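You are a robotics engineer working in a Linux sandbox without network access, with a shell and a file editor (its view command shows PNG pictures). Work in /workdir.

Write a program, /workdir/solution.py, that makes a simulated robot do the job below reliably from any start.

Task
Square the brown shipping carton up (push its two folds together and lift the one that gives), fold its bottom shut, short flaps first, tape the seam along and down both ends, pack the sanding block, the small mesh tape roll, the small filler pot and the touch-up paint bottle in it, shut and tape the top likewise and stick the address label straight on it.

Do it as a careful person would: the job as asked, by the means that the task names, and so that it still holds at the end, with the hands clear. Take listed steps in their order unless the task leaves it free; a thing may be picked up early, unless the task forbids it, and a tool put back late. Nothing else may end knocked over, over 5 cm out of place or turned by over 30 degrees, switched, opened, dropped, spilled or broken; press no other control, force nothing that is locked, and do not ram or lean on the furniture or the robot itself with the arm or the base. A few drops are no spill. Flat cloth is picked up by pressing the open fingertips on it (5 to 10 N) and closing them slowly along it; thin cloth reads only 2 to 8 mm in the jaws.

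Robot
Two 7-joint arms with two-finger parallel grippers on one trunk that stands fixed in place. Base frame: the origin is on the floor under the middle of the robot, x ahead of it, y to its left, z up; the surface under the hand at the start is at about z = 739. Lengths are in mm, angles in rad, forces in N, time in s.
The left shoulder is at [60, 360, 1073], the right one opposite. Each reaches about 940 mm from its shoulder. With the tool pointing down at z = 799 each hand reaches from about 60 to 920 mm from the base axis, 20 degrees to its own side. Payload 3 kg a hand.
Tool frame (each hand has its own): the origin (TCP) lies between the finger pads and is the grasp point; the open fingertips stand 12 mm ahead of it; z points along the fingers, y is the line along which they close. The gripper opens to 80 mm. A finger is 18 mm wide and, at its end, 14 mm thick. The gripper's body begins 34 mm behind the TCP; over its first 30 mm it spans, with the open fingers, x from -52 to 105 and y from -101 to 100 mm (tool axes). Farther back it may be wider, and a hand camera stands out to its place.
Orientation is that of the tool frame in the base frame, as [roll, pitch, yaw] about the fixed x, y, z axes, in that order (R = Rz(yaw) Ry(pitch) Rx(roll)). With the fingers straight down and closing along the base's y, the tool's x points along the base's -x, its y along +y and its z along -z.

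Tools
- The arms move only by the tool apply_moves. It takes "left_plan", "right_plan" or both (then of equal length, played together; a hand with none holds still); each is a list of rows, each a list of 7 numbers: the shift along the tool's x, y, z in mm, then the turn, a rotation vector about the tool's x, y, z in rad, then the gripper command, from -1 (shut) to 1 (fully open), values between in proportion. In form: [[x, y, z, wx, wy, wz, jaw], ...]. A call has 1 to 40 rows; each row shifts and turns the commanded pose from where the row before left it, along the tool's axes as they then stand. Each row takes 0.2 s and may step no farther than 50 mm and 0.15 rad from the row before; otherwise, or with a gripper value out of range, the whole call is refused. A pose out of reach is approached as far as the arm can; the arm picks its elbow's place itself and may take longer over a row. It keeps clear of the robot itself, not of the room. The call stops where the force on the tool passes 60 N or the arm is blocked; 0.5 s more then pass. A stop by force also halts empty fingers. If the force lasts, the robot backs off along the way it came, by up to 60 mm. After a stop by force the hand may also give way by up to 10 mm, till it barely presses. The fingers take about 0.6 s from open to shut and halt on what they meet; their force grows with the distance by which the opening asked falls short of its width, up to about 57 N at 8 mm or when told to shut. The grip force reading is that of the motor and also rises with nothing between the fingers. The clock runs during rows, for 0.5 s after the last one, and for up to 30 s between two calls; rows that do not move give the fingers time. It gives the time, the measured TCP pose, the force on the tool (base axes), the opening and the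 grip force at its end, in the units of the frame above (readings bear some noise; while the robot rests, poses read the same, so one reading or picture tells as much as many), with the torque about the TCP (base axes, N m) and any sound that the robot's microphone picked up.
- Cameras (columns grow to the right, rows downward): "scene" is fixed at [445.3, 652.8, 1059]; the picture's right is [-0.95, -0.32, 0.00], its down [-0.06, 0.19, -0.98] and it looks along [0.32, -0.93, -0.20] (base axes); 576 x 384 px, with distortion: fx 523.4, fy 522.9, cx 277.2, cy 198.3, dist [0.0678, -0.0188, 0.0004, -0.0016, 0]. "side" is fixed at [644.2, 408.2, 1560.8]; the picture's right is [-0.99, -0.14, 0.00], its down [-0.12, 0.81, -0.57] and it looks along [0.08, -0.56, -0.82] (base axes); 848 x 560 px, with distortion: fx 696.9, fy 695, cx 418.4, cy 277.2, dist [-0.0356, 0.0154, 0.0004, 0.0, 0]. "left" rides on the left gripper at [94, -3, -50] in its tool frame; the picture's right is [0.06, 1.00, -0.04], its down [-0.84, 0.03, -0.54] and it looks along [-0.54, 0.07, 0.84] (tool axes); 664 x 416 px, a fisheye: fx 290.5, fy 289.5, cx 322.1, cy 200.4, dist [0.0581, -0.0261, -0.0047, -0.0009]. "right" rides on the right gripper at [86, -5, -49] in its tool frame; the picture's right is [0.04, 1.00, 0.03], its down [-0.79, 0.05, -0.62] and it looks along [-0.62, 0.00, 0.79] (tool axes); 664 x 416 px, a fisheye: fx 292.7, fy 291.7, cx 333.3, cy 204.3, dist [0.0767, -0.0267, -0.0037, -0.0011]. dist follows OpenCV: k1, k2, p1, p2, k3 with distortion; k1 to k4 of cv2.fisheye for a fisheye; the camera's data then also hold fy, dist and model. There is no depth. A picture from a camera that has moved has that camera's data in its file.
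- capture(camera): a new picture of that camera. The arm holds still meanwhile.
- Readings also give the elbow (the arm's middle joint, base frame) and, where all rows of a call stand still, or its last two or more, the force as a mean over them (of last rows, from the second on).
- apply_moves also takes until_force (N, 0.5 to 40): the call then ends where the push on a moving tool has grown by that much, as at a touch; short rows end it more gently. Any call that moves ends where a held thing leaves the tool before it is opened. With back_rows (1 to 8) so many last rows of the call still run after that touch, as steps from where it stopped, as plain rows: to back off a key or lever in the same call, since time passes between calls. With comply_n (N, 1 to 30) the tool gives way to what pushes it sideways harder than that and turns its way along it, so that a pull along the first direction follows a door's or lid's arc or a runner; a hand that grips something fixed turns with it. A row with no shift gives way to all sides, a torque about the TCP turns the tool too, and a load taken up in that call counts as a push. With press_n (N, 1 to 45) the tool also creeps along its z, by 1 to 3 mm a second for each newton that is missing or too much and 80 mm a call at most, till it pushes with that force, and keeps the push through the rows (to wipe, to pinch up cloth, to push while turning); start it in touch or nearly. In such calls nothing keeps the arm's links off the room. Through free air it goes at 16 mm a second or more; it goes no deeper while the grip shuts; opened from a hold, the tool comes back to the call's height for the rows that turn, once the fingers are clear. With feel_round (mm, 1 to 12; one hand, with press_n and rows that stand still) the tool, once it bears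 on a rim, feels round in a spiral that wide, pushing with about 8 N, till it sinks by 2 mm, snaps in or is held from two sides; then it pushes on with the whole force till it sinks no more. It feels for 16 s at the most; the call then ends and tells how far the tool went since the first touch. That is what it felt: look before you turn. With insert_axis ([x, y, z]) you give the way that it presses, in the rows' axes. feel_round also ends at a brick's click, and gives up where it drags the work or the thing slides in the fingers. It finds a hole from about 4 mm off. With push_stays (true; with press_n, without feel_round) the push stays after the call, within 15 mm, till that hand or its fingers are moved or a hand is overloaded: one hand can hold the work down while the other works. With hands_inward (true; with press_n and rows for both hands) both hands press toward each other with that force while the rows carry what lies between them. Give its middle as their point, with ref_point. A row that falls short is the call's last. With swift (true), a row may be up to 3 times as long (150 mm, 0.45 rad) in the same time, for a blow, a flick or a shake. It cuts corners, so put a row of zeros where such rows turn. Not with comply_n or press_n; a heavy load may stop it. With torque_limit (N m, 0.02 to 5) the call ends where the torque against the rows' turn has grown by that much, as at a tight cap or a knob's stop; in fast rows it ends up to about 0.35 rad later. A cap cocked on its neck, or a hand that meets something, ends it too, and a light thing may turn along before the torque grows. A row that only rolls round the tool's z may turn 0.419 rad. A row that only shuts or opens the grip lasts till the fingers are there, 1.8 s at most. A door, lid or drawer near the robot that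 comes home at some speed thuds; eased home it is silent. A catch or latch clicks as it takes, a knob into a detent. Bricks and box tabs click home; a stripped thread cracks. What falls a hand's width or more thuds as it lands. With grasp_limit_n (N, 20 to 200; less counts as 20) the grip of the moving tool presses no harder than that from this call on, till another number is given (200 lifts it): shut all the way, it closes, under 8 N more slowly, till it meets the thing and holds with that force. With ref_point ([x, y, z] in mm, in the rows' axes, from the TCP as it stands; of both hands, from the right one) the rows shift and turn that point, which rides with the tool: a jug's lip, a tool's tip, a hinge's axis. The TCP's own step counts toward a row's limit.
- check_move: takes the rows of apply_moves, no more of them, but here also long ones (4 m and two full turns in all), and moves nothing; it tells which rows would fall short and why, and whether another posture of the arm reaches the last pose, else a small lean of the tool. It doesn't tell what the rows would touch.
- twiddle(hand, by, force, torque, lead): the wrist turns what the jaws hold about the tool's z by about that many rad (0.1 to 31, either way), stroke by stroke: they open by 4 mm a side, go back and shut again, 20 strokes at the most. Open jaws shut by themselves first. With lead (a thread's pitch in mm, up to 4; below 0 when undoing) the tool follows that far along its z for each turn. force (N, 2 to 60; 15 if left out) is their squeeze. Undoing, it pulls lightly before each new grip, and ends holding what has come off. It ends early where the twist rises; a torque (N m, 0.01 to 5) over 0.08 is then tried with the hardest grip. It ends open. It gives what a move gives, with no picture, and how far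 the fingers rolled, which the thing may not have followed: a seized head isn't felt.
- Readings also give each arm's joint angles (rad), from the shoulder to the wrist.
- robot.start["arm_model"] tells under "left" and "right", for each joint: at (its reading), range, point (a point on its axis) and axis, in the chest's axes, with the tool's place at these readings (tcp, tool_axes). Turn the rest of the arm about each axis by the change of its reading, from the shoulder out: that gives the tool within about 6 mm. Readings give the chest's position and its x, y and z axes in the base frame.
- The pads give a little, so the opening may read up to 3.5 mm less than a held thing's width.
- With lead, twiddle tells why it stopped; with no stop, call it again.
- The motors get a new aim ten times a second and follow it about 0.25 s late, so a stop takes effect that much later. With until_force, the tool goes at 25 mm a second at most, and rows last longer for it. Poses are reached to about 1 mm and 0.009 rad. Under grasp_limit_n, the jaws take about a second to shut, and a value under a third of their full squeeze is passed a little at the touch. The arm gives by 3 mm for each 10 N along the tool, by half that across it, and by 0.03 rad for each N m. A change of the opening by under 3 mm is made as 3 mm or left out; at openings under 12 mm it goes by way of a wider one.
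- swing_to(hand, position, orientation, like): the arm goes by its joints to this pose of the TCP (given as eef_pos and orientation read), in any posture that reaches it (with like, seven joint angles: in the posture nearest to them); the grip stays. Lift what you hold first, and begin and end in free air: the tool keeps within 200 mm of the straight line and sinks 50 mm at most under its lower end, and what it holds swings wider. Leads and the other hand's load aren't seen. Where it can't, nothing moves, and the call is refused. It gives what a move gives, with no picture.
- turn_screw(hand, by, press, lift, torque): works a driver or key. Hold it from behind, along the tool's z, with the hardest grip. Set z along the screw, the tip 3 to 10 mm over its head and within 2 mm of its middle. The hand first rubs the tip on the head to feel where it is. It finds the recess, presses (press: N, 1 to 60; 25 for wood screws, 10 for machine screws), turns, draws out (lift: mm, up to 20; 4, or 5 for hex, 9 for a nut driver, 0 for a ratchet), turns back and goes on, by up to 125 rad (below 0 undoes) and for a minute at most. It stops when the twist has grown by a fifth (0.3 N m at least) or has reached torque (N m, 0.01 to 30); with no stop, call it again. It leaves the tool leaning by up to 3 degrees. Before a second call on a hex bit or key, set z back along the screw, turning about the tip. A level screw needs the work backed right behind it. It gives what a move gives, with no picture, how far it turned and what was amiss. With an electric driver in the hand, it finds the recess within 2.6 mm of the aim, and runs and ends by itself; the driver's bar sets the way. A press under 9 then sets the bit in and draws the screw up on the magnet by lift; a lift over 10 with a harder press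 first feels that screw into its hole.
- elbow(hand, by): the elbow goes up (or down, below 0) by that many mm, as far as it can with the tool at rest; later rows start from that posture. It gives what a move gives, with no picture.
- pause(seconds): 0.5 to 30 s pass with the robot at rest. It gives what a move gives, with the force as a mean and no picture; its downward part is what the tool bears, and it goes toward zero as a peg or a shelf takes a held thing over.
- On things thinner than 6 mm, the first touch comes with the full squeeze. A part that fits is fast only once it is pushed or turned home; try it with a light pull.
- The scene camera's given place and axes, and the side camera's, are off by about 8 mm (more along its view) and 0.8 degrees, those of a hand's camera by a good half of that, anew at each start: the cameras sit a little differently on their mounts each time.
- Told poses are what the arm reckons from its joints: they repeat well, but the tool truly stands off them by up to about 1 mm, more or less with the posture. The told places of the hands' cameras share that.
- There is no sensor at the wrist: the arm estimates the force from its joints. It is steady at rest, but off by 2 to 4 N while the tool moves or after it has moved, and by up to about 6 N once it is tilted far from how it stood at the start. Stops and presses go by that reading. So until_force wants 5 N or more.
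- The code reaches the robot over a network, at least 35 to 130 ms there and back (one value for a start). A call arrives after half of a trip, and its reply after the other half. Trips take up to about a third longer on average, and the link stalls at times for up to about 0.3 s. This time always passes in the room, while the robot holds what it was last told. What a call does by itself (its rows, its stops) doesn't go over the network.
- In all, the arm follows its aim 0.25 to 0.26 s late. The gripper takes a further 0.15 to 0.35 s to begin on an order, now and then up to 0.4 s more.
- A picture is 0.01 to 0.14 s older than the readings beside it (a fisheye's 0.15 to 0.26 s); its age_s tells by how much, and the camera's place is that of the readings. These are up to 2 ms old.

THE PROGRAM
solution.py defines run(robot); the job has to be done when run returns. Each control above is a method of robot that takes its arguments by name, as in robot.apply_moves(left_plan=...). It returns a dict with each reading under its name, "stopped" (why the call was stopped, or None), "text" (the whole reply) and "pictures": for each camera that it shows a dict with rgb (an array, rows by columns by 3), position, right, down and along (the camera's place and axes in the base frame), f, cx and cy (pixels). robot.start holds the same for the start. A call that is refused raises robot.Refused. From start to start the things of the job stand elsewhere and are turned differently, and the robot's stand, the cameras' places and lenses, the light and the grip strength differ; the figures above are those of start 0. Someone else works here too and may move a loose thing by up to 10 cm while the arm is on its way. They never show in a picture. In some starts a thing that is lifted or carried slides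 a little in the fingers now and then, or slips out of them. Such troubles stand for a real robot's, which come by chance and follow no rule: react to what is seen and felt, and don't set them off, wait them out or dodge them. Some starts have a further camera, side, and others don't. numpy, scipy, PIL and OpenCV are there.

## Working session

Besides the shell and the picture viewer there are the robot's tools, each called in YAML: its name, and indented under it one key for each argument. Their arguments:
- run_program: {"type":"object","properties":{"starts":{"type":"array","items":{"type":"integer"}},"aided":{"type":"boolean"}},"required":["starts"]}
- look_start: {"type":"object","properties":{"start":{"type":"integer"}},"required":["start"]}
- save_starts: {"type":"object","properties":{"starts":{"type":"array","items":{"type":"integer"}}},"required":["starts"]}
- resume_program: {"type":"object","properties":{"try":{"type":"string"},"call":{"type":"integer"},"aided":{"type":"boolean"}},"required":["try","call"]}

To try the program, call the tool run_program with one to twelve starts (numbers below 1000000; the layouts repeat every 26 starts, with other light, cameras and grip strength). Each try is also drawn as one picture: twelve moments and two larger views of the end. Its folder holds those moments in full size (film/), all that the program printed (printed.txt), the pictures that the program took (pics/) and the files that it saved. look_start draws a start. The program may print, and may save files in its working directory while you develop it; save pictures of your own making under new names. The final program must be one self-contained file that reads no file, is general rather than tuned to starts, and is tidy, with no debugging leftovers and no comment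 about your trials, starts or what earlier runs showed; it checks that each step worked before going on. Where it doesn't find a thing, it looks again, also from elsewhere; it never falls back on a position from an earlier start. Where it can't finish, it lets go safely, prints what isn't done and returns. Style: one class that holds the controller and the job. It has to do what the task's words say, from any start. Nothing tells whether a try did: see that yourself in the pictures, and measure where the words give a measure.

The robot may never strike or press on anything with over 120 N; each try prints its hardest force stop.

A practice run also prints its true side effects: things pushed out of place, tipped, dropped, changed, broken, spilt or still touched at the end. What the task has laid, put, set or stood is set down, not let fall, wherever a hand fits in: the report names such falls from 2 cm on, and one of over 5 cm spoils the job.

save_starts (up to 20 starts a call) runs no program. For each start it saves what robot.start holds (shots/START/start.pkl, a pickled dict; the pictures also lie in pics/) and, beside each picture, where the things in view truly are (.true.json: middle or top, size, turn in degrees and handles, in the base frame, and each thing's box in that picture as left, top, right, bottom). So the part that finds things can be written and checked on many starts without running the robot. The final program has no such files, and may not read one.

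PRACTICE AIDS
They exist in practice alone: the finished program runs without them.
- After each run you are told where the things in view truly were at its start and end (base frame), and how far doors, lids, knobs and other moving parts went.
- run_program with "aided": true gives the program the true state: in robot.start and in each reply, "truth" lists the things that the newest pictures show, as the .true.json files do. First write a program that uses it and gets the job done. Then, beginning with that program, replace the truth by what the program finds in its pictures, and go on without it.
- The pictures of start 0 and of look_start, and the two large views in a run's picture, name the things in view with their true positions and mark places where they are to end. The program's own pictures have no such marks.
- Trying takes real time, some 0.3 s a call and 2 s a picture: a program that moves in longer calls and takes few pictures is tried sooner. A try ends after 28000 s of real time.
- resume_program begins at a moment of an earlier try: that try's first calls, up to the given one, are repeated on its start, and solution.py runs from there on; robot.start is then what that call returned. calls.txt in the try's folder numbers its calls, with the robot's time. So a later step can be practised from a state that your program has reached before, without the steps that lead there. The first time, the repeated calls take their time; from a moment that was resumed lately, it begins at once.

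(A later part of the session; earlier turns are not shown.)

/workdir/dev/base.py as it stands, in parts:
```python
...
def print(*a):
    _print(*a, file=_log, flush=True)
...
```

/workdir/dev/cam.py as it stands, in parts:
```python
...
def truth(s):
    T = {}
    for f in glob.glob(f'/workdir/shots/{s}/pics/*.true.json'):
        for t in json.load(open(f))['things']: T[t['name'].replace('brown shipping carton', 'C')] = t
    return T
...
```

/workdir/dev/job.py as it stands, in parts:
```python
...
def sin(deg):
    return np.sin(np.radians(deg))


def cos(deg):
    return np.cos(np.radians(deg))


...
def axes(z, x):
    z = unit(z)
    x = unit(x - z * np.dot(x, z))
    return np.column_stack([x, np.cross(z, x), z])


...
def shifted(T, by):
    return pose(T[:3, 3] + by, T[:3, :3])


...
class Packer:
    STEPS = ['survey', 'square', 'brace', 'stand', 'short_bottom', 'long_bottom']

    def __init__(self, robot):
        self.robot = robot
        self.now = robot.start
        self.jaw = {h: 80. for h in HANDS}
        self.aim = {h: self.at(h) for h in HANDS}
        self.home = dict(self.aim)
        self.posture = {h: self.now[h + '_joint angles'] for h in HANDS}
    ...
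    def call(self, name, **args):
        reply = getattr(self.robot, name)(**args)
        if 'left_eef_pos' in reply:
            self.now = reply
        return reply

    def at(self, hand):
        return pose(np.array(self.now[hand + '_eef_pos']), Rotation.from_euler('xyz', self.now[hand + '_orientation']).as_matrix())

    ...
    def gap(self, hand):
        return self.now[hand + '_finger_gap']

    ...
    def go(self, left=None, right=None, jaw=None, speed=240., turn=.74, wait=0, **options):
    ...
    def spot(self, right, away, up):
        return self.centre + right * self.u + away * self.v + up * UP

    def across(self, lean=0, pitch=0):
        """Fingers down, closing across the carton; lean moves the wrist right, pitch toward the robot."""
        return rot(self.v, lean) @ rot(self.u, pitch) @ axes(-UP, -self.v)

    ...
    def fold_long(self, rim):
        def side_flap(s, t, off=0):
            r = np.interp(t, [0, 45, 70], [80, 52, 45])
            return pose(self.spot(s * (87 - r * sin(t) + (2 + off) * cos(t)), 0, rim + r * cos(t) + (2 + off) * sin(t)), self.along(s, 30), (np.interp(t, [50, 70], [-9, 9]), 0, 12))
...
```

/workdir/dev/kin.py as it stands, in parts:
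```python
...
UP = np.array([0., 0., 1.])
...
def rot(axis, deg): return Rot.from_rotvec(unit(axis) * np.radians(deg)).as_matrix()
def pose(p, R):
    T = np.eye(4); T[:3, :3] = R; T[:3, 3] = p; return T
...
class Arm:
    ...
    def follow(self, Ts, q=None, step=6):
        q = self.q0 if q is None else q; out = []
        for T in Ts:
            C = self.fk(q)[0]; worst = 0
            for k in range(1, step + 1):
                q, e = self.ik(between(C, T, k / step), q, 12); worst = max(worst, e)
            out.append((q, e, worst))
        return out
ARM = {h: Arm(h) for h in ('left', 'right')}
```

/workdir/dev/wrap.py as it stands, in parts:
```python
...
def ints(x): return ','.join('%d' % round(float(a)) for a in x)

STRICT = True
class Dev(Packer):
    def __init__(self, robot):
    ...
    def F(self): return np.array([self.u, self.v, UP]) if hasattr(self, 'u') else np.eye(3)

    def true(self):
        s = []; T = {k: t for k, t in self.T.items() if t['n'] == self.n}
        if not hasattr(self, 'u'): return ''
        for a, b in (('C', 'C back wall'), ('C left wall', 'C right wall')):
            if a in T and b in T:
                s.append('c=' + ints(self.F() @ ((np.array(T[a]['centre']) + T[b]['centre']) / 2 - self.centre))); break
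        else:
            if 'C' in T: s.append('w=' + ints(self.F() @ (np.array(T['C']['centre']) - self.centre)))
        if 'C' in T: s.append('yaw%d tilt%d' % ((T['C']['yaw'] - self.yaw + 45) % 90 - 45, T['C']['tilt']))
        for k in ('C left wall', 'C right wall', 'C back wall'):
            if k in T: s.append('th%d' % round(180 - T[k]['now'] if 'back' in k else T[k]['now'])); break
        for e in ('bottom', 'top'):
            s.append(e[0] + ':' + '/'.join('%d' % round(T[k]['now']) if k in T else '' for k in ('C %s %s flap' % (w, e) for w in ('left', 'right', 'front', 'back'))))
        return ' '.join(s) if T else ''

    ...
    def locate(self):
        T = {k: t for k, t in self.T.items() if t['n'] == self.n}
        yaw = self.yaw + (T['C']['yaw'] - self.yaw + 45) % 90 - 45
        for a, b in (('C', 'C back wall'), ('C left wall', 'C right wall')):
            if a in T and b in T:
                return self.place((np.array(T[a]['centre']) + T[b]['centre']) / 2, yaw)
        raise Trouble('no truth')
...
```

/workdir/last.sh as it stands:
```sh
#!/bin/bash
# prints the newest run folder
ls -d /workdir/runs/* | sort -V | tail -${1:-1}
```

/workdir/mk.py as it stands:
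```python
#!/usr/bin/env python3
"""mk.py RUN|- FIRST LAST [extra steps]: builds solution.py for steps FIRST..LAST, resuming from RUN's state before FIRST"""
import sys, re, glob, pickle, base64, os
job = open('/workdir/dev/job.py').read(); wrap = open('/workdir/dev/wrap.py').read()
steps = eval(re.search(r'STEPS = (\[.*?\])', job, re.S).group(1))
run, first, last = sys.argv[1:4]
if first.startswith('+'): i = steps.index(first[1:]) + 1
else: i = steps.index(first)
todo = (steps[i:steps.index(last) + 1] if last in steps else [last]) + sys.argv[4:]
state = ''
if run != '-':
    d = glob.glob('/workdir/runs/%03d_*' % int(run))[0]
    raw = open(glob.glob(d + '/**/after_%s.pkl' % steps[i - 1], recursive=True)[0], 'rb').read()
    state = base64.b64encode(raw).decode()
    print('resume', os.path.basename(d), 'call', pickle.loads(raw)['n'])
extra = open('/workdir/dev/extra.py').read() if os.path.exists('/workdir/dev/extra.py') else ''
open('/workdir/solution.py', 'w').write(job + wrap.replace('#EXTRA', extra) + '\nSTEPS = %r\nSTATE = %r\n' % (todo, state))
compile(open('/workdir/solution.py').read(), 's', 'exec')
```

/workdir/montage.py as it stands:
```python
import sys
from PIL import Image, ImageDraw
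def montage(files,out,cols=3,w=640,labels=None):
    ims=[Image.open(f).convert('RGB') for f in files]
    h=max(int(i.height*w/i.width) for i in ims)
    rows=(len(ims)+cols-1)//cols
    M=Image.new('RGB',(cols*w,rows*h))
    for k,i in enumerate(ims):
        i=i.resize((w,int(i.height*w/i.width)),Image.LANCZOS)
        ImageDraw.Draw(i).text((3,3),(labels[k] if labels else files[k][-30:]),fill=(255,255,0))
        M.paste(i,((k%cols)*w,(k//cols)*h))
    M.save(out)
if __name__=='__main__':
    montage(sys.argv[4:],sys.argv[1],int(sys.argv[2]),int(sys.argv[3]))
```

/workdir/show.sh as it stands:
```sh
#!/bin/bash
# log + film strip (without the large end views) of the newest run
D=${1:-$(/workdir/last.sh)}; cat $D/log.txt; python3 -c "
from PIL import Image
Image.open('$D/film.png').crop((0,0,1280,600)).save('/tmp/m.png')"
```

```bash
cd /workdir && ./show.sh runs/023_start8 && ls runs/023_start8 runs/023_start8/film runs/023_start8/pics | head -80; cat runs/022_start8/log.txt; cat dev/cam.py dev/kin.py
```

```text
== long_bottom t=68
29 fold_long:220 L -1,-1,0 R 0,0,4 | c=0,0,136 yaw-1 tilt90 th88 b:90/90/-1/-2 t:/1/1/0  
30 fold_long:222 L -2,-1,0 R 1,0,4 | c=0,0,136 yaw-1 tilt90 th88 b:90/90/4/-2 t:/1/1/1  
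31 fold_long:222 L -5,-2,1 R 4,0,4 | c=1,0,136 yaw0 tilt90 th88 b:90/90/11/-2 t:/1/1/1  
32 fold_long:222 L -6,-1,2 R 5,0,4 | c=12,0,136 yaw0 tilt91 th88 b:90/90/15/-1 t:/1/1/6  
33 fold_long:222 L -7,-2,2 R 5,0,4 | c=26,0,136 yaw0 tilt91 th88 b:90/89/12/4 t:/1/1/11  
34 fold_long:222 L -10,-1,1 R 9,-1,7 | c=54,0,136 yaw0 tilt90 th88 b:89/89/7/15 t:/1/-2/6  
35 fold_long:223 L -11,-1,1 R 9,-1,6 | c=54,0,136 yaw0 tilt90 th88 b:89/89/7/16 t:/1/-2/7  
36 fold_long:224 L 0,-1,-1 R -2,1,-3 | c=140,17,136 yaw-6 tilt90 th88 b:58/59/1/1 t:/1/1/1  
37 fold_long:226 L 0,-1,-1 R 0,0,-3 | c=112,17,136 yaw-7 tilt90 th88 b:58/59/1/1 t:/1/1/1  
38 fold_long:226 L 0,-1,0 R -2,-2,-2 | c=96,18,136 yaw-7 tilt90 th88 b:55/59/1/1 t:/1/1/1  
39 fold_long:226 L -1,-1,0 R -1,0,-2 | c=80,19,136 yaw-6 tilt90 th88 b:55/59/1/1 t:/1/1/1  
40 fold_long:226 L -2,-2,-1 R 4,0,14 | c=71,20,136 yaw-8 tilt90 th89 b:55/63/3/4 t:/1/2/0  
41 fold_long:226 L -15,1,-4 R 14,-2,41 | c=60,22,136 yaw-7 tilt90 th89 b:55/72/3/5 t:/1/9/-8  MISS right 9,6,17 0.07 q [-1.9 -0.5  2.1  2.1  1.2  0.8 -1.6]
      right joints allow a turn about the tool's z of: [3.84, -1.92] 
TROUBLE strict
runs/023_start8:
calls.txt
film
film.png
log.txt
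printed.txt
solution.py

runs/023_start8/film:
00_45s.png
01_54s.png
02_54s.png
03_59s.png
04_66s.png
05_66s.png
06_72s.png
07_72s.png
08_77s.png
09_83s.png
10_83s.png
11_86s.png
== short_bottom t=46
20 fold_short:203 L 1,-2,-1 R -1,0,-3 | c=0,-19,136 yaw0 tilt90 th81 b:47/0/-7/0 t:/1/0/0  
21 fold_short:205 L 1,1,0 R -2,0,0 | c=0,0,136 yaw0 tilt90 th81 b:47/0/-7/0 t:/1/0/0  
22 fold_short:206 L 1,1,0 R 0,-2,8 | c=-12,-4,136 yaw-6 tilt90 th88 b:97/0/-2/0 t:/1/0/0  
23 fold_short:207 L -1,-5,6 R 0,6,4 | c=-15,17,136 yaw-9 tilt90 th89 b:97/100/-1/1 t:/1/0/0  
24 fold_short:208 L 0,-1,-1 R -1,0,0 | c=-16,20,136 yaw-8 tilt90 th87 b:55/57/-1/-1 t:/1/1/0  
25 fold_short:210 L 0,-1,-1 R -1,0,0 | c=0,0,136 yaw0 tilt90 th87 b:55/57/-1/-1 t:/1/1/0  
26 fold_short:211 L -1,-2,5 R 0,1,0 | c=2,8,136 yaw-1 tilt90 th88 b:55/90/-1/-2 t:/1/1/0  
27 fold_short:212 L 0,-1,3 R 0,0,3 | c=2,8,136 yaw-1 tilt90 th88 b:90/90/-1/-2 t:/1/0/1  
28 fold_short:213 L 0,-1,-1 R 0,-1,3 | c=2,8,136 yaw-1 tilt90 th88 b:90/90/-1/-2 t:/1/1/1  
== long_bottom t=68
29 fold_long:219 L 0,-2,0 R 0,0,4 | c=2,9,136 yaw-2 tilt90 th88 b:90/90/-1/-2 t:/1/1/0  
30 fold_long:220 L -12,-2,3 R 10,-1,5 | c=65,8,136 yaw0 tilt90 th88 b:90/89/12/20 t:/1/-4/5  
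31 fold_long:221 L -1,-1,-1 R -1,1,-2 | c=115,5,136 yaw1 tilt90 th90 b:63/61/4/4 t:/1/0/1  
32 fold_long:222 L -5,-2,0 R 4,-3,12 | c=52,8,136 yaw0 tilt90 th90 b:64/67/5/6 t:/1/3/-1  MISS right 14,7,36 0.08 q [-1.9 -0.4  2.1  2.1  1.2  0.8 -1.7]
      right joints allow a turn about the tool's z of: [3.84, -1.92] stops so far: 1, the hardest at 71 N stopped in row 12 (right hand): the force on the tool passed its limit at 71 N (the readings are from after the stop); the commanded pose is now the measured one stopped in row 12 (right hand): the force on the tool passed its limit
TROUBLE strict
import numpy as np, cv2, json, glob, pickle
def project(P, X):
    X = np.asarray(X, float) - P['position']
    x, y, z = X @ np.array(P['right']), X @ np.array(P['down']), X @ np.array(P['along'])
    k = P['dist']
    if P['model'] == 'fisheye':
        r = np.hypot(x, y) + 1e-9
        t = np.arctan2(r, z)
        d = t * (1 + k[0] * t**2 + k[1] * t**4 + k[2] * t**6 + k[3] * t**8)
        d = np.where(t < 1.12, d, 50)
        a, b = d * x / r, d * y / r
    else:
        z = np.maximum(z, 1e-3)
        x, y = x / z, y / z
        r2 = x * x + y * y
        g = np.where(r2 < 1.2, 1 + k[0] * r2 + k[1] * r2**2 + k[4] * r2**3, 50)
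        a = x * g + 2 * k[2] * x * y + k[3] * (r2 + 2 * x * x)
        b = y * g + k[2] * (r2 + 2 * y * y) + 2 * k[3] * x * y
    return np.stack([P['f'] * a + P['cx'], P['fy'] * b + P['cy']], -1)
def load(f):
    P = json.load(open(f.replace('.png', '.json')))
    P['rgb'] = cv2.imread(f)[:, :, ::-1].copy()
    for k in ('position', 'right', 'down', 'along'): P[k] = np.array(P[k])
    return P
def plane(P, o, ex, ey, w, h, s=1.):
    """picture on plane: centre o, columns along ex, rows along ey, w x h mm, s px/mm"""
    a = (np.arange(int(w * s)) + .5) / s - w / 2; b = (np.arange(int(h * s)) + .5) / s - h / 2
    X = np.array(o, float) + a[None, :, None] * np.array(ex) + b[:, None, None] * np.array(ey)
    uv = project(P, X).astype(np.float32)
    return cv2.remap(P['rgb'], uv[..., 0], uv[..., 1], cv2.INTER_CUBIC)
def truth(s):
    T = {}
    for f in glob.glob(f'/workdir/shots/{s}/pics/*.true.json'):
        for t in json.load(open(f))['things']: T[t['name'].replace('brown shipping carton', 'C')] = t
    return T
def grid(im, s, step=20, col=(0, 255, 255)):
    im = im.copy(); h, w = im.shape[:2]
    o = im.copy()
    for k in range(-50, 50):
        x = int(w / 2 + k * step * s); y = int(h / 2 + k * step * s)
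        if 0 <= x < w: cv2.line(o, (x, 0), (x, h), col, 1)
        if 0 <= y < h: cv2.line(o, (0, y), (w, y), col, 1)
    im = cv2.addWeighted(im, .75, o, .25, 0)
    for k in range(-50, 50):
        x = int(w / 2 + k * step * s); y = int(h / 2 + k * step * s)
        if 0 <= x < w: cv2.putText(im, str(k * step), (x + 1, 10), 0, .35, (255, 255, 255))
        if 0 <= y < h: cv2.putText(im, str(k * step), (0, y - 1), 0, .35, (255, 255, 255))
    return im
def save(f, im): cv2.imwrite(f, im[:, :, ::-1] if im.ndim == 3 else im)
def tile(ims, cols):
    h = max(i.shape[0] for i in ims); w = max(i.shape[1] for i in ims)
    M = np.zeros((h * ((len(ims) + cols - 1) // cols), w * cols, 3), np.uint8)
    for k, i in enumerate(ims):
        if i.ndim == 2: i = np.dstack([i] * 3)
        M[k // cols * h:k // cols * h + i.shape[0], k % cols * w:k % cols * w + i.shape[1]] = i
    return M
import numpy as np, pickle
from scipy.spatial.transform import Rotation as Rot
np.set_printoptions(precision=2, suppress=True, linewidth=200)
UP = np.array([0., 0., 1.])
def unit(v):
    v = np.asarray(v, float); return v / np.linalg.norm(v)
def rot(axis, deg): return Rot.from_rotvec(unit(axis) * np.radians(deg)).as_matrix()
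def pose(p, R):
    T = np.eye(4); T[:3, :3] = R; T[:3, 3] = p; return T
def axes(z, x):
    z = unit(z); x = np.asarray(x, float); x = unit(x - z * (x @ z)); return np.column_stack([x, np.cross(z, x), z])
def between(A, B, s):
    w = Rot.from_matrix(A[:3, :3].T @ B[:3, :3]).as_rotvec()
    return pose(A[:3, 3] * (1 - s) + B[:3, 3] * s, A[:3, :3] @ Rot.from_rotvec(w * s).as_matrix())
S = pickle.load(open('/workdir/shots/0/start.pkl', 'rb'))
class Arm:
    def __init__(self, h):
        m = S['arm_model'][h]; c = np.array([0, 0, 1073.])
        self.q0 = np.array(m['at']); self.lim = np.array(m['range']); self.p = np.array(m['point']) + c
        self.a = np.array([unit(a) for a in m['axis']])
        self.T0 = pose(np.array(m['tcp']) + c, Rot.from_matrix(np.array(m['tool_axes']).T).as_matrix())
        self.K = [np.array([[0, -a[2], a[1]], [a[2], 0, -a[0]], [-a[1], a[0], 0]]) for a in self.a]
        self.K2 = [k @ k for k in self.K]
    def fk(self, q):
        R = np.eye(3); t = np.zeros(3); P = np.zeros((7, 3)); A = np.zeros((7, 3)); I = np.eye(3)
        for i in range(7):
            P[i] = R @ self.p[i] + t; A[i] = R @ self.a[i]; d = q[i] - self.q0[i]
            R = R @ (I + np.sin(d) * self.K[i] + (1 - np.cos(d)) * self.K2[i]); t = P[i] - R @ self.p[i]
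        return pose(t, R) @ self.T0, P, A
    def ik(self, T, q, n=30, null=.05):
        q = np.array(q, float); mid = self.lim.mean(1); half = (self.lim[:, 1] - self.lim[:, 0]) / 2
        for it in range(n):
            C, P, A = self.fk(q)
            e = np.r_[(T[:3, 3] - C[:3, 3]) / 300, Rot.from_matrix(T[:3, :3] @ C[:3, :3].T).as_rotvec()]
            J = np.r_[np.cross(A, C[:3, 3] - P).T / 300, A.T]
            Ji = J.T @ np.linalg.inv(J @ J.T + 2e-3 * np.eye(6))
            g = -((q - mid) / half) ** 7 * 3; g[2] -= .15 * q[2]
            dq = Ji @ e + (np.eye(7) - Ji @ J) @ g * null * (it < n - 5)
            q = np.clip(q + dq * min(1, .3 / (abs(dq).max() + 1e-9)), self.lim[:, 0], self.lim[:, 1]); q[3] = max(q[3], .5)
        C, P, A = self.fk(q)
        return q, np.linalg.norm(T[:3, 3] - C[:3, 3]) + 300 * Rot.from_matrix(T[:3, :3] @ C[:3, :3].T).magnitude()
    def follow(self, Ts, q=None, step=6):
        q = self.q0 if q is None else q; out = []
        for T in Ts:
            C = self.fk(q)[0]; worst = 0
            for k in range(1, step + 1):
                q, e = self.ik(between(C, T, k / step), q, 12); worst = max(worst, e)
            out.append((q, e, worst))
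        return out
ARM = {h: Arm(h) for h in ('left', 'right')}ls: cannot access 'runs/023_start8/pics': No such file or directory
```

View /workdir/runs/023_start8/film.png

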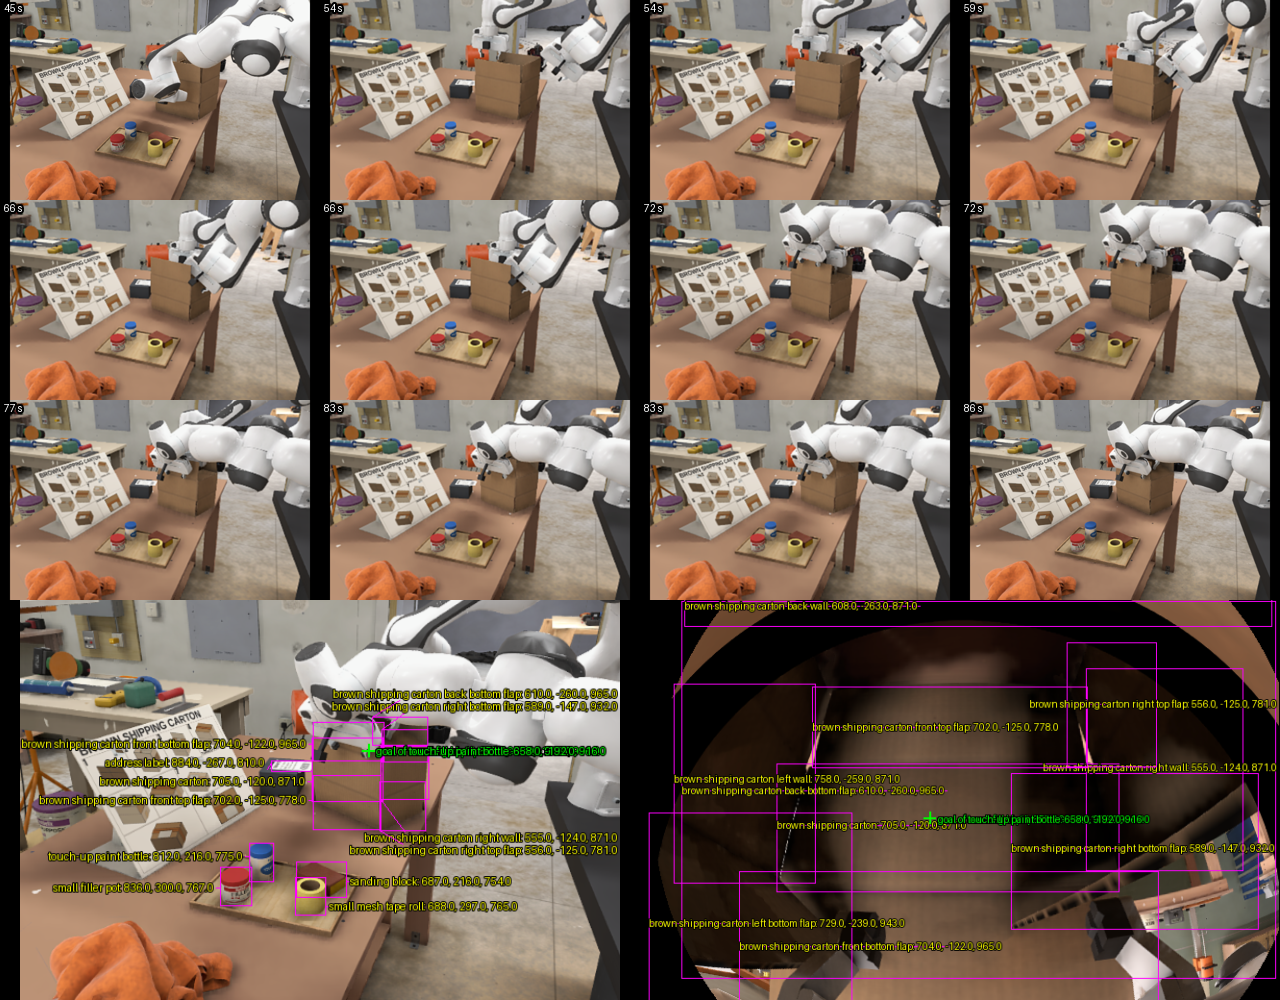

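```bash
cd /workdir && python3 - <<'E'
s=open('dev/job.py').read()
s=s.replace("r = np.interp(t, [0, 45, 70], [80, 52, 45])","r = np.interp(t, [0, 50, 85], [79, 76, 52])")
open('dev/job.py','w').write(s)
E
./mk.py 22 long_bottom long_bottom
python3 - <<'E'
import sys; sys.path.insert(0,'/workdir/dev')
from cam import *
for s in range(13):
    T=truth(s)
    print(s,[ (k[:14],T[k].get('size')) for k in ('C','C left wall','C front bottom flap','C left top flap') if k in T])
print(T.keys())
E
```

```text
resume 022_start8 call 28
0 [('C', [240.0, 101.0, 4.0]), ('C left wall', None), ('C front bottom', None)]
1 [('C', [240.0, 101.0, 4.0]), ('C left wall', None), ('C front bottom', None)]
2 [('C', [240.0, 101.0, 4.0]), ('C left wall', None), ('C front bottom', None), ('C left top fla', None)]
3 [('C', [240.0, 101.0, 4.0]), ('C left wall', None), ('C front bottom', None)]
4 [('C', [240.0, 101.0, 4.0]), ('C left wall', None), ('C front bottom', None)]
5 [('C', [240.0, 101.0, 4.0]), ('C left wall', None), ('C front bottom', None)]
6 [('C', [240.0, 101.0, 4.0]), ('C left wall', None), ('C front bottom', None), ('C left top fla', None)]
7 [('C', [240.0, 101.0, 4.0]), ('C left wall', None), ('C front bottom', None)]
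8 [('C', [240.0, 101.0, 4.0]), ('C left wall', None), ('C front bottom', None)]
9 [('C', [240.0, 101.0, 4.0]), ('C left wall', None), ('C front bottom', None)]
10 [('C', [240.0, 101.0, 4.0]), ('C left wall', None), ('C front bottom', None)]
11 [('C', [240.0, 101.0, 4.0]), ('C left wall', None), ('C front bottom', None)]
12 [('C', [240.0, 101.0, 4.0]), ('C left wall', None), ('C front bottom', None)]
dict_keys(['C', 'sanding block', 'C inside', 'small mesh tape roll', 'small filler pot', 'touch-up paint bottle', 'address label', 'C back bottom flap', 'C right bottom flap', 'C back wall', 'C right wall', 'C front bottom flap', 'C left bottom flap', 'C left wall', 'C back top flap', 'C right top flap'])
```

resume_program:
  try: "022_start8"
  call: 28
  aided: true

```text
start 8: the program ran to its end; ended at 90 s after 15 calls; force stops 0; side effects: none; picture: runs/024_start8/film.png
truly, at the start (base frame, mm): brown shipping carton middle [670.0, -77.0, 737.0], turned -107.0 degrees; sanding block middle [687.0, 216.0, 754.0], turned 61.0 degrees; brown shipping carton inside top [628.0, -64.0, 824.0], turned -107.0 degrees; small mesh tape roll middle [688.0, 297.0, 765.0], turned -178.0 degrees; small filler pot middle [836.0, 300.0, 767.0], turned -134.0 degrees; touch-up paint bottle middle [812.0, 216.0, 775.0], turned 78.0 degrees; address label middle [884.0, -267.0, 810.0], turned -86.0 degrees; brown shipping carton back bottom flap middle [530.0, -211.0, 747.0], turned to 0.0 degrees (shut 90.0, open 0.0); touch-up goods board middle [763.0, 259.0, 741.0], turned -96.0 degrees; brown shipping carton back wall middle [620.0, -239.0, 747.0], turned to 178.0 degrees (shut 90.0, open 0.0); brown shipping carton left bottom flap middle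 [595.0, -17.0, 744.0], turned to 0.0 degrees (shut 90.0, open 0.0); brown shipping carton back top flap middle [710.0, -267.0, 747.0], turned to 0.0 degrees (shut 90.0, open 0.0); brown shipping carton front bottom flap middle [581.0, -49.0, 737.0], turned to 0.0 degrees (shut 90.0, open 0.0); brown shipping carton left wall middle [681.0, -43.0, 744.0], turned to 2.0 degrees (shut 90.0, open 0.0); brown shipping carton front top flap middle [760.0, -105.0, 737.0], turned to 0.0 degrees (shut 90.0, open 0.0); red tape gun middle [702.0, -464.0, 764.0], turned -39.0 degrees
truly, at the end (base frame, mm): brown shipping carton middle [703.0, -52.0, 872.0], turned 154.0 degrees; sanding block middle [687.0, 216.0, 754.0], turned 61.0 degrees; small mesh tape roll middle [688.0, 297.0, 765.0], turned -178.0 degrees; small filler pot middle [836.0, 300.0, 767.0], turned -134.0 degrees; touch-up paint bottle middle [812.0, 216.0, 775.0], turned 78.0 degrees; address label middle [884.0, -267.0, 810.0], turned -86.0 degrees; brown shipping carton back bottom flap middle [635.0, -178.0, 953.0], turned to 45.2 degrees (shut 90.0, open 0.0); brown shipping carton front bottom flap middle [688.0, -83.0, 949.0], turned to 52.3 degrees (shut 90.0, open 0.0); brown shipping carton back wall middle [621.0, -206.0, 872.0], turned to 92.3 degrees (shut 90.0, open 0.0); brown shipping carton right bottom flap middle [590.0, -96.0, 919.0], turned to 88.8 degrees (shut 90.0, open 0.0); brown shipping carton left bottom flap middle [733.0, -162.0, 919.0], turned to 88.9 degrees (shut 90.0, open 0.0); brown shipping carton right wall middle [552.0, -76.0, 872.0], turned to 87.7 degrees (shut 90.0, open 0.0); brown shipping carton back top flap middle [622.0, -205.0, 778.0], turned to 1.3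 degrees (shut 90.0, open 0.0); brown shipping carton front top flap middle [702.0, -54.0, 778.0], turned to 1.8 degrees (shut 90.0, open 0.0); brown shipping carton right top flap middle [553.0, -76.0, 782.0], turned to 1.1 degrees (shut 90.0, open 0.0); brown shipping carton left top flap middle [772.0, -182.0, 782.0], turned to 0.0 degrees (shut 90.0, open 0.0)
truly, parts that move: brown shipping carton back bottom flap turns from 90 (shut) to 0 (open) degrees: 0 at the start, -1.5 to 90.3 on the way, 45.2 at the end; brown shipping carton back wall turns from 90 (shut) to 0 (open) degrees: 178 at the start, 92.3 to 178 on the way, 92.3 at the end; brown shipping carton left bottom flap turns from 90 (shut) to 0 (open) degrees: 0 at the start, 0 to 91.4 on the way, 88.9 at the end; brown shipping carton back top flap turns from 90 (shut) to 0 (open) degrees: 0 at the start, 0 to 4.2 on the way, 1.3 at the end; brown shipping carton front bottom flap turns from 90 (shut) to 0 (open) degrees: 0 at the start, -1.4 to 90.3 on the way, 52.3 at the end; brown shipping carton left wall turns from 90 (shut) to 0 (open) degrees: 2 at the start, 2 to 2 on the way, 2 at the end; brown shipping carton front top flap turns from 90 (shut) to 0 (open) degrees: 0 at the start, 0 to 5.7 on the way, 1.8 at the end; brown shipping carton right bottom flap turns from 90 (shut) to 0 (open) degrees: 90.1 at the start, 88.8 to 90.9 on the way, 88.8 at the end
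```

```bash
cd /workdir && ./show.sh
```

```text
== long_bottom t=68
29 fold_long:220 L 0,-2,-1 R 0,0,3 | c=0,0,136 yaw-1 tilt90 th88 b:90/90/-1/-2 t:0/1/1/0  
30 fold_long:222 L -2,-2,0 R 1,0,3 | c=0,0,136 yaw-1 tilt90 th88 b:90/90/4/-2 t:0/1/1/1  
31 fold_long:222 L -4,-2,0 R 3,-1,4 | c=1,0,136 yaw-1 tilt90 th88 b:90/90/12/-2 t:0/1/1/1  
32 fold_long:222 L -6,-2,2 R 4,-1,4 | c=7,0,136 yaw0 tilt90 th88 b:90/90/21/-1 t:0/1/1/4  
33 fold_long:222 L -1,-1,7 R 1,0,2 | c=7,-1,136 yaw0 tilt90 th88 b:90/90/43/-1 t:0/1/2/4  
34 fold_long:222 L 4,-3,13 R -4,0,1 | c=4,-1,136 yaw0 tilt90 th88 b:91/91/82/-1 t:0/1/3/2  
35 fold_long:223 L 5,0,7 R -4,2,2 | c=4,0,136 yaw0 tilt90 th88 b:90/90/90/-1 t:0/1/4/2  
36 fold_long:224 L 3,0,8 R 0,0,-2 | c=3,0,136 yaw0 tilt90 th88 b:90/90/90/-1 t:0/1/4/1  
37 fold_long:226 L 1,-1,9 R 1,0,-4 | c=2,-1,136 yaw0 tilt90 th88 b:90/90/90/5 t:0/1/5/1  
38 fold_long:226 L -2,-1,8 R 5,1,0 | c=1,0,136 yaw0 tilt90 th88 b:90/90/90/13 t:0/1/6/1  
39 fold_long:226 L -1,-3,9 R 4,0,1 | c=0,0,136 yaw0 tilt90 th88 b:90/90/90/28 t:0/1/6/1  
40 fold_long:226 L 0,-2,8 R 3,1,2 | c=1,0,136 yaw0 tilt90 th88 b:90/90/90/49 t:0/1/5/1  
41 fold_long:226 L 3,-1,7 R -5,-1,4 | c=3,0,136 yaw0 tilt90 th88 b:90/90/90/87 t:0/1/4/3  
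42 fold_long:227 L 3,0,7 R -5,-1,8 | c=3,0,136 yaw0 tilt90 th88 b:90/90/90/90 t:0/1/4/3  
43 fold_long:228 L 1,-1,-1 R -1,1,-3 | c=2,-1,136 yaw0 tilt90 th88 b:89/89/52/45 t:0/1/2/1  
```

```bash
cd /workdir
ls runs/002_start0/pics | head -40; python3 - <<'E'
import sys; sys.path.insert(0,'/workdir/dev')
from cam import *
for s in range(13):
    T=truth(s)
    g=T.get('red tape gun'); C=T['C']
    print(s, g and {k:v for k,v in g.items() if k not in('name','box')}, C['centre'],C['yaw']+90)
print(T['address label'])
E
```

```text
000_left.json
000_left.png
000_right.json
000_right.png
000_scene.json
000_scene.png
000_side.json
000_side.png
002_right.json
002_right.png
004_right.json
004_right.png
007_right.json
007_right.png
010_right.json
010_right.png
013_right.json
013_right.png
014_side.json
014_side.png
015_scene.json
015_scene.png
0 {'centre': [660.0, -570.0, 767.0], 'size': [307.0, 125.0, 58.0], 'yaw': -57.0, 'tilt': 0, 'foot_top_z': [738.0, 796.0], 'handles': [[595.0, -501.0, 767.0]]} [686.0, -156.0, 740.0] -27.0
1 None [629.0, -192.0, 736.0] -12.0
2 None [666.0, -182.0, 732.0] 11.0
3 None [718.0, 0.0, 747.0] -16.0
4 None [688.0, -111.0, 738.0] -19.0
5 None [705.0, -73.0, 735.0] -16.0
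6 None [676.0, -104.0, 739.0] -11.0
7 None [716.0, -37.0, 740.0] 10.0
8 {'centre': [702.0, -464.0, 764.0], 'size': [307.0, 125.0, 58.0], 'yaw': -39.0, 'tilt': 0, 'foot_top_z': [735.0, 793.0], 'handles': [[618.0, -419.0, 764.0]]} [670.0, -77.0, 737.0] -17.0
9 {'centre': [687.0, -520.0, 760.0], 'size': [307.0, 125.0, 58.0], 'yaw': 45.0, 'tilt': 0, 'foot_top_z': [731.0, 789.0], 'handles': [[633.0, -598.0, 760.0]]} [683.0, -114.0, 733.0] -24.0
10 {'centre': [724.0, -390.0, 766.0], 'size': [307.0, 125.0, 58.0], 'yaw': 13.0, 'tilt': 0, 'foot_top_z': [737.0, 795.0], 'handles': [[636.0, -429.0, 766.0]]} [698.0, -13.0, 739.0] -9.0
11 None [745.0, -183.0, 748.0] -41.0
12 None [686.0, 55.0, 745.0] 3.0
{'name': 'address label', 'centre': [929.0, -190.0, 818.0], 'size': [76.0, 114.0, 0.0], 'yaw': -92.0, 'tilt': 0, 'foot_top_z': [818.0, 819.0], 'box': [108, 320, 149, 351]}
```

View /workdir/start0/pics/000_side.png

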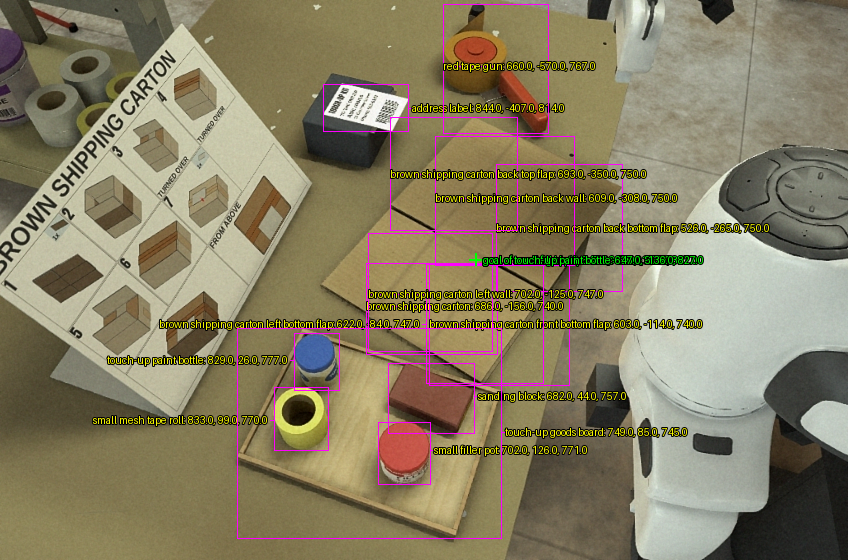

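```bash
cd /workdir && python3 montage.py /tmp/m.png 2 664 runs/002_start0/pics/0{02,04,07,10}_right.png
```

```text
(no output)
```

View /tmp/m.png

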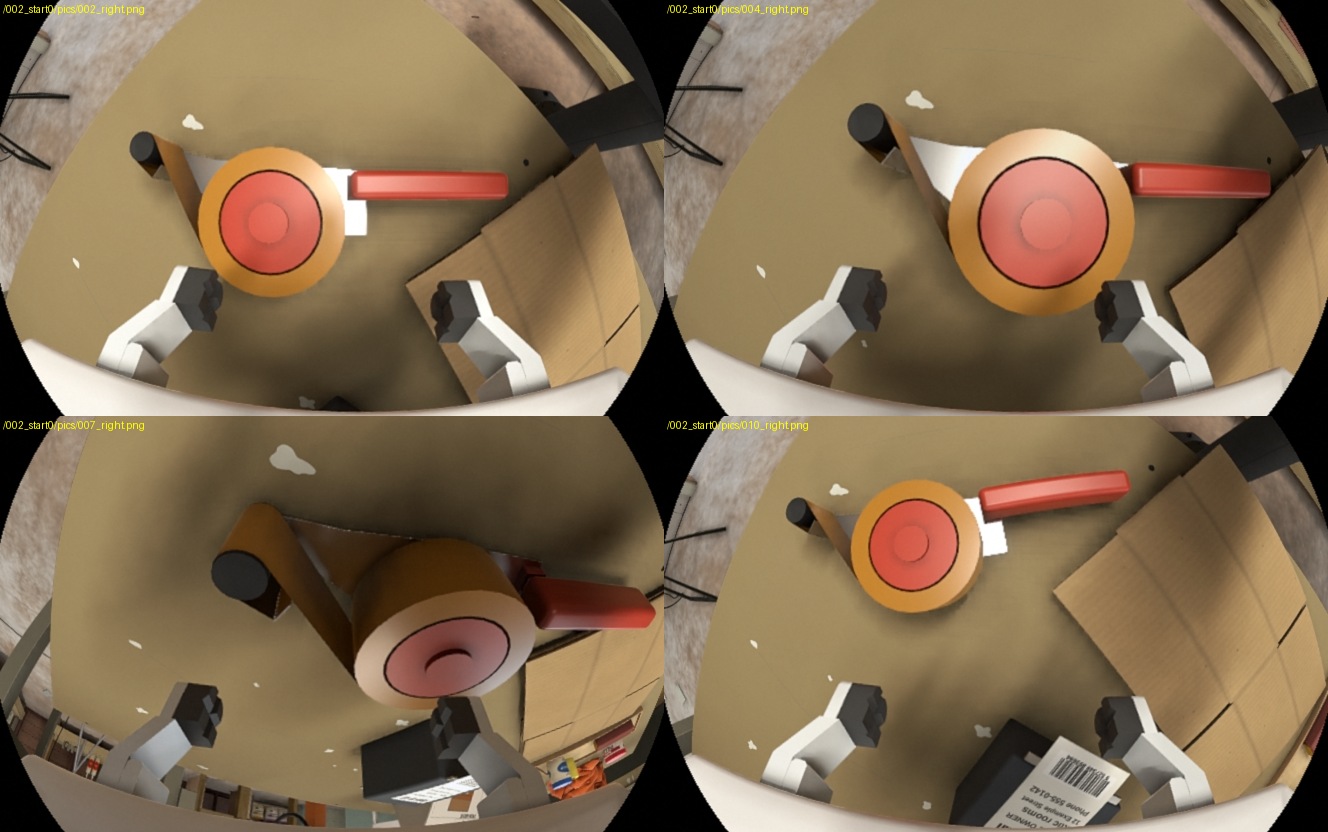

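```bash
cd /workdir && cat > /tmp/k.py <<'E'
import sys; sys.path.insert(0,'/workdir/dev')
from kin import *
def gun(c,yaw,away,up,phi,slant):
    v=rot(UP,yaw)@[1,0,0]; u=np.cross(v,UP)
    nose=rot(u,-phi)@v
    G=np.column_stack([nose,np.cross(u,nose),u])
    p=np.array([*c,738.])+away*v+up*UP+G@np.array([-182,33,0])
    return pose(p,G@rot([0,1,0],-slant)@np.diag([-1,1,-1.]))
A=ARM['right']
for slant in (0,25,40):
  for c,yaw in (((640,-150),0),((670,-150),-10),((670,-150),-25),((670,-150),-45),((690,-50),-10),((690,-50),-25),((620,-250),-25)):
    Ts=[gun(c,yaw,0,300,40,slant)]+[gun(c,yaw,*a,slant) for a in ((136,135,80),(136,50,80),(0,200,60),(-136,200,25),(-136,50,25),(-136,50,70))]
    o=A.follow(Ts)
    print(slant,c,yaw,[int(e) for q,e,w in o],o[1][0],o[5][0])
E
python3 /tmp/k.py
```

```text
0 (640, -150) 0 [0, 0, 0, 0, 0, 0, 0] [ 0.08  0.76 -0.1   1.39  1.63  1.61  0.82] [ 0.04  0.27 -0.03  2.77  1.58  1.58 -1.03]
0 (670, -150) -10 [0, 0, 0, 0, 0, 0, 0] [ 0.07  0.73 -0.11  1.43  1.72  1.48  0.8 ] [ 0.15  0.27  0.05  2.76  1.94  1.52 -1.04]
0 (670, -150) -25 [0, 0, 0, 0, 0, 0, 0] [ 0.1   0.57 -0.14  1.7   1.9   1.3   0.68] [ 0.31  0.29  0.19  2.73  2.49  1.44 -1.1 ]
0 (670, -150) -45 [0, 0, 0, 0, 119, 29, 0] [ 0.13  0.37 -0.13  1.98  2.21  1.07  0.47] [-0.22  0.66  0.89  2.49  2.86  1.26 -1.58]
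0 (690, -50) -10 [0, 0, 0, 0, 0, 0, 0] [ 0.16  0.83 -0.02  1.27  1.75  1.3   0.85] [ 0.27  0.35  0.21  2.6   2.19  1.4  -1.02]
0 (690, -50) -25 [0, 0, 0, 0, 0, 0, 0] [ 0.16  0.64 -0.01  1.56  1.95  1.11  0.68] [ 0.28  0.43  0.41  2.49  2.65  1.27 -1.17]
0 (620, -250) -25 [0, 0, 0, 0, 59, 0, 0] [ 0.05  0.47 -0.29  1.87  1.82  1.49  0.65] [ 0.37  0.19 -0.16  2.97  2.22  1.6  -1.13]
25 (640, -150) 0 [0, 0, 0, 0, 64, 0, 0] [ 0.16  0.61 -0.12  1.46  1.31  1.29  0.96] [ 0.46  0.01 -0.27  3.01  2.14  1.32 -1.06]
25 (670, -150) -10 [0, 0, 0, 0, 0, 0, 0] [ 0.15  0.6  -0.13  1.47  1.37  1.15  1.  ] [ 0.43  0.06  0.02  2.92  2.57  1.25 -1.08]
25 (670, -150) -25 [0, 0, 0, 0, 87, 104, 0] [ 0.18  0.46 -0.14  1.69  1.53  0.9   0.96] [-0.39  0.31  1.05  2.78  2.86  1.17 -1.43]
25 (670, -150) -45 [59, 0, 0, 0, 0, 66, 0] [-0.54  0.41  0.75  1.89  1.66  0.34  0.79] [-0.69 -1.73  1.89  2.17  2.86  0.21  0.99]
25 (690, -50) -10 [0, 0, 0, 0, 0, 0, 0] [ 0.24  0.72 -0.04  1.3   1.35  1.01  1.1 ] [ 0.41  0.19  0.28  2.7   2.82  1.13 -1.14]
25 (690, -50) -25 [0, 0, 0, 0, 181, 181, 0] [0.22 0.56 0.01 1.54 1.5  0.73 1.04] [ 0.1   0.4   0.75  2.54  2.86  1.11 -1.48]
25 (620, -250) -25 [0, 0, 0, 0, 25, 70, 0] [ 0.14  0.34 -0.28  1.88  1.5   1.07  0.86] [ 0.57 -0.04  0.01  3.04  2.86  1.29 -1.16]
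40 (640, -150) 0 [0, 0, 0, 0, 44, 36, 0] [ 0.19  0.55 -0.08  1.48  1.04  1.11  1.11] [ 0.6  -0.13 -0.22  3.04  2.57  1.12 -1.15]
40 (670, -150) -10 [0, 0, 0, 0, 0, 66, 0] [ 0.19  0.56 -0.1   1.47  1.08  0.99  1.19] [ 0.04 -0.03  0.59  2.94  2.86  1.07 -1.18]
40 (670, -150) -25 [0, 0, 0, 0, 0, 77, 0] [ 0.23  0.44 -0.14  1.67  1.19  0.75  1.24] [-0.39 -1.73  2.04  2.57  2.86  0.45  0.93]
40 (670, -150) -45 [0, 0, 0, 0, 0, 0, 0] [-0.55  0.41  0.81  1.95  0.85  0.17  1.57] [ 2.29  1.61 -1.15  2.06  2.38 -0.08  1.36]
40 (690, -50) -10 [0, 0, 0, 0, 64, 169, 0] [ 0.28  0.7  -0.05  1.28  1.03  0.9   1.35] [-0.72 -0.96  1.86  2.67  2.86  0.87 -0.3 ]
40 (690, -50) -25 [73, 0, 0, 0, 0, 22, 0] [ 0.57  0.59 -0.4   1.5   1.3   0.75  1.36] [ 2.53  1.73 -1.25  2.24  2.86  0.3   0.89]
40 (620, -250) -25 [0, 0, 0, 0, 6, 136, 0] [ 0.17  0.29 -0.24  1.88  1.21  0.87  1.09] [ 0.1  -1.73  2.49  2.87  2.86  0.45  1.33]
```

```bash
cd /workdir && python3 - <<'E'
s=open('dev/job.py').read()
s=s.replace("'short_bottom', 'long_bottom']","'short_bottom', 'long_bottom', 'fetch_gun', 'shut_bottom', 'tape_bottom']")
s+='''
    def gun_pose(self, away, up, steep, right=0):
        """The right hand's pose that has the gun's roller there, its nose so many degrees down."""
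        R = rot(self.u, -steep) @ axes(-self.u, -self.v)
        return pose(self.spot(right, away, up), R, self.roller)

    def fetch_gun(self):
        middle, nose = self.find_gun()
        grip = pose(middle - 42 * nose - 17 * np.cross(UP, nose), axes(-UP, -nose))
        self.gun_rest, self.roller = grip, np.array([-184., -33.5, 0])
        self.go(right=[pose(self.spot(220, -100, 330), self.across(25)), shifted(grip, 200 * UP), shifted(grip, 50 * UP)], jaw={'right': 55})
        self.go(right=grip, speed=100)
        self.go(jaw={'right': 0}, wait=3)
        self.go(right=shifted(grip, 30 * UP), speed=80)
        self.go(right=shifted(grip, 250 * UP))

    def shut(self, rim):
        def presser(up):
            return pose(self.spot(0, 30, rim + up), self.across(0, 35), (9, 0, 12))
        self.locate()
        self.go(left=[pose(self.spot(-170, -60, rim + 150), self.across(-25)), presser(110)], jaw={'left': 80})
        self.go(left=presser(50), speed=100)
        self.go(left=presser(25), speed=60, jaw={'left': 60})
        self.go(left=presser(0), speed=60)

    def tape(self, rim):
        self.locate()
        self.go(right=[self.gun_pose(170, rim + 100, 50, 200), self.gun_pose(170, rim + 60, 80), self.gun_pose(160, rim - 60, 80)])
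        self.go(right=self.gun_pose(140, rim - 60, 80), speed=60)
        for a in (135, 131, 128):
            self.go(right=self.gun_pose(a, rim - 60, 80), speed=60)
        for up in (-45, -25, -5):
            self.go(right=self.gun_pose(130, rim + up, 80), speed=60)
        self.go(right=[self.gun_pose(124 + 8 * cos(t), rim + 2 + 8 * sin(t), 80) for t in (0, 30, 60, 90)], speed=40)
        for a in (100, 80):
            self.go(right=self.gun_pose(a, rim + 11, 80), speed=60)
        self.call('capture', camera='scene')
        self.call('capture', camera='left')

    def shut_bottom(self):
        self.shut(186)

    def tape_bottom(self):
        self.tape(186)
'''
open('dev/job.py','w').write(s)
s=open('dev/wrap.py').read()
s=s.replace("#EXTRA","""
    def find_gun(self):
        g = self.T['red tape gun']
        return np.array(g['centre']), np.array([cos(g['yaw']), sin(g['yaw']), 0])
#EXTRA""")
s=s.replace("        return ' '.join(s) if T else ''","""        if 'red tape gun' in T and self.jaw['right'] == 0:
            H = self.at('right'); s.append('gun ' + ints(H[:3, :3].T @ (T['red tape gun']['centre'] - H[:3, 3])) + ' gap%.1f' % self.gap('right'))
            s.append('roller ' + ints(self.F() @ (H[:3, 3] + H[:3, :3] @ self.roller - self.centre)) + ' tq%.2f' % (self.u @ self.now['right_torque']))
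        for k, t in T.items():
            if not k.startswith(KNOWN): s.append(str({a: b for a, b in t.items() if a not in ('box', 'n')}))
        return ' '.join(s) if T else ''""")
s=s.replace("STRICT = True","STRICT = True\nKNOWN = ('C', 'sanding', 'small', 'touch-up', 'address label', 'red tape gun')")
open('dev/wrap.py','w').write(s)
E
./mk.py 24 fetch_gun tape_bottom
```

```text
resume 024_start8 call 43
```

resume_program:
  try: "024_start8"
  call: 43
  aided: true

```text
start 8: the program ran to its end; ended at 109 s after 9 calls; force stops 0; side effects: owner carton back bottom is still touched; owner carton front bottom is still touched; owner gun is still touched; picture: runs/025_start8/film.png
truly, at the start (base frame, mm): brown shipping carton middle [670.0, -77.0, 737.0], turned -107.0 degrees; sanding block middle [687.0, 216.0, 754.0], turned 61.0 degrees; brown shipping carton inside top [628.0, -64.0, 824.0], turned -107.0 degrees; small mesh tape roll middle [688.0, 297.0, 765.0], turned -178.0 degrees; small filler pot middle [836.0, 300.0, 767.0], turned -134.0 degrees; touch-up paint bottle middle [812.0, 216.0, 775.0], turned 78.0 degrees; address label middle [884.0, -267.0, 810.0], turned -86.0 degrees; brown shipping carton back bottom flap middle [530.0, -211.0, 747.0], turned to 0.0 degrees (shut 90.0, open 0.0); touch-up goods board middle [763.0, 259.0, 741.0], turned -96.0 degrees; brown shipping carton back wall middle [620.0, -239.0, 747.0], turned to 178.0 degrees (shut 90.0, open 0.0); brown shipping carton left bottom flap middle [595.0, -17.0, 744.0], turned to 0.0 degrees (shut 90.0, open 0.0); brown shipping carton back top flap middle [710.0, -267.0, 747.0], turned to 0.0 degrees (shut 90.0, open 0.0);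 brown shipping carton front bottom flap middle [581.0, -49.0, 737.0], turned to 0.0 degrees (shut 90.0, open 0.0); brown shipping carton left wall middle [681.0, -43.0, 744.0], turned to 2.0 degrees (shut 90.0, open 0.0); brown shipping carton front top flap middle [760.0, -105.0, 737.0], turned to 0.0 degrees (shut 90.0, open 0.0); red tape gun middle [702.0, -464.0, 764.0], turned -39.0 degrees
truly, at the end (base frame, mm): brown shipping carton middle [701.0, -52.0, 872.0], turned 155.0 degrees; sanding block middle [687.0, 216.0, 754.0], turned 61.0 degrees; small mesh tape roll middle [688.0, 297.0, 765.0], turned -178.0 degrees; small filler pot middle [836.0, 300.0, 767.0], turned -134.0 degrees; touch-up paint bottle middle [812.0, 216.0, 775.0], turned 78.0 degrees; address label middle [884.0, -267.0, 810.0], turned -86.0 degrees; brown shipping carton front bottom flap middle [684.0, -89.0, 936.0], turned to 71.1 degrees (shut 90.0, open 0.0); brown shipping carton back bottom flap middle [639.0, -170.0, 938.0], turned to 68.2 degrees (shut 90.0, open 0.0); brown shipping carton left bottom flap middle [733.0, -161.0, 919.0], turned to 89.3 degrees (shut 90.0, open 0.0); red tape gun middle [701.0, -465.0, 1015.0], turned -37.0 degrees; brown shipping carton right bottom flap middle [589.0, -97.0, 919.0], turned to 89.2 degrees (shut 90.0, open 0.0); brown shipping carton left wall middle [772.0, -181.0, 872.0], turned to 87.8 degrees (shut 90.0, open 0.0); brown shipping carton back wall middle [622.0, -207.0, 872.0], turned to 92.2 degrees (shut 90.0, open 0.0); brown shipping carton right wall middle [551.0, -78.0, 872.0], turned to 87.8 degrees (shut 90.0, open 0.0); brown shipping carton left top flap middle [772.0, -181.0, 782.0], turned to 0.0 degrees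 (shut 90.0, open 0.0); brown shipping carton back top flap middle [623.0, -205.0, 778.0], turned to 3.0 degrees (shut 90.0, open 0.0)
truly, parts that move: brown shipping carton back bottom flap turns from 90 (shut) to 0 (open) degrees: 0 at the start, -1.5 to 90.3 on the way, 68.2 at the end; brown shipping carton back wall turns from 90 (shut) to 0 (open) degrees: 178 at the start, 92.2 to 178 on the way, 92.2 at the end; brown shipping carton left bottom flap turns from 90 (shut) to 0 (open) degrees: 0 at the start, 0 to 91.4 on the way, 89.3 at the end; brown shipping carton back top flap turns from 90 (shut) to 0 (open) degrees: 0 at the start, 0 to 4.2 on the way, 3 at the end; brown shipping carton front bottom flap turns from 90 (shut) to 0 (open) degrees: 0 at the start, -1.4 to 90.3 on the way, 71.1 at the end; brown shipping carton left wall turns from 90 (shut) to 0 (open) degrees: 2 at the start, 2 to 87.8 on the way, 87.8 at the end; brown shipping carton front top flap turns from 90 (shut) to 0 (open) degrees: 0 at the start, -0.5 to 5.7 on the way, -0.5 at the end; brown shipping carton right bottom flap turns from 90 (shut) to 0 (open) degrees: 90.1 at the start, 88.8 to 90.9 on the way, 89.2 at the end
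```

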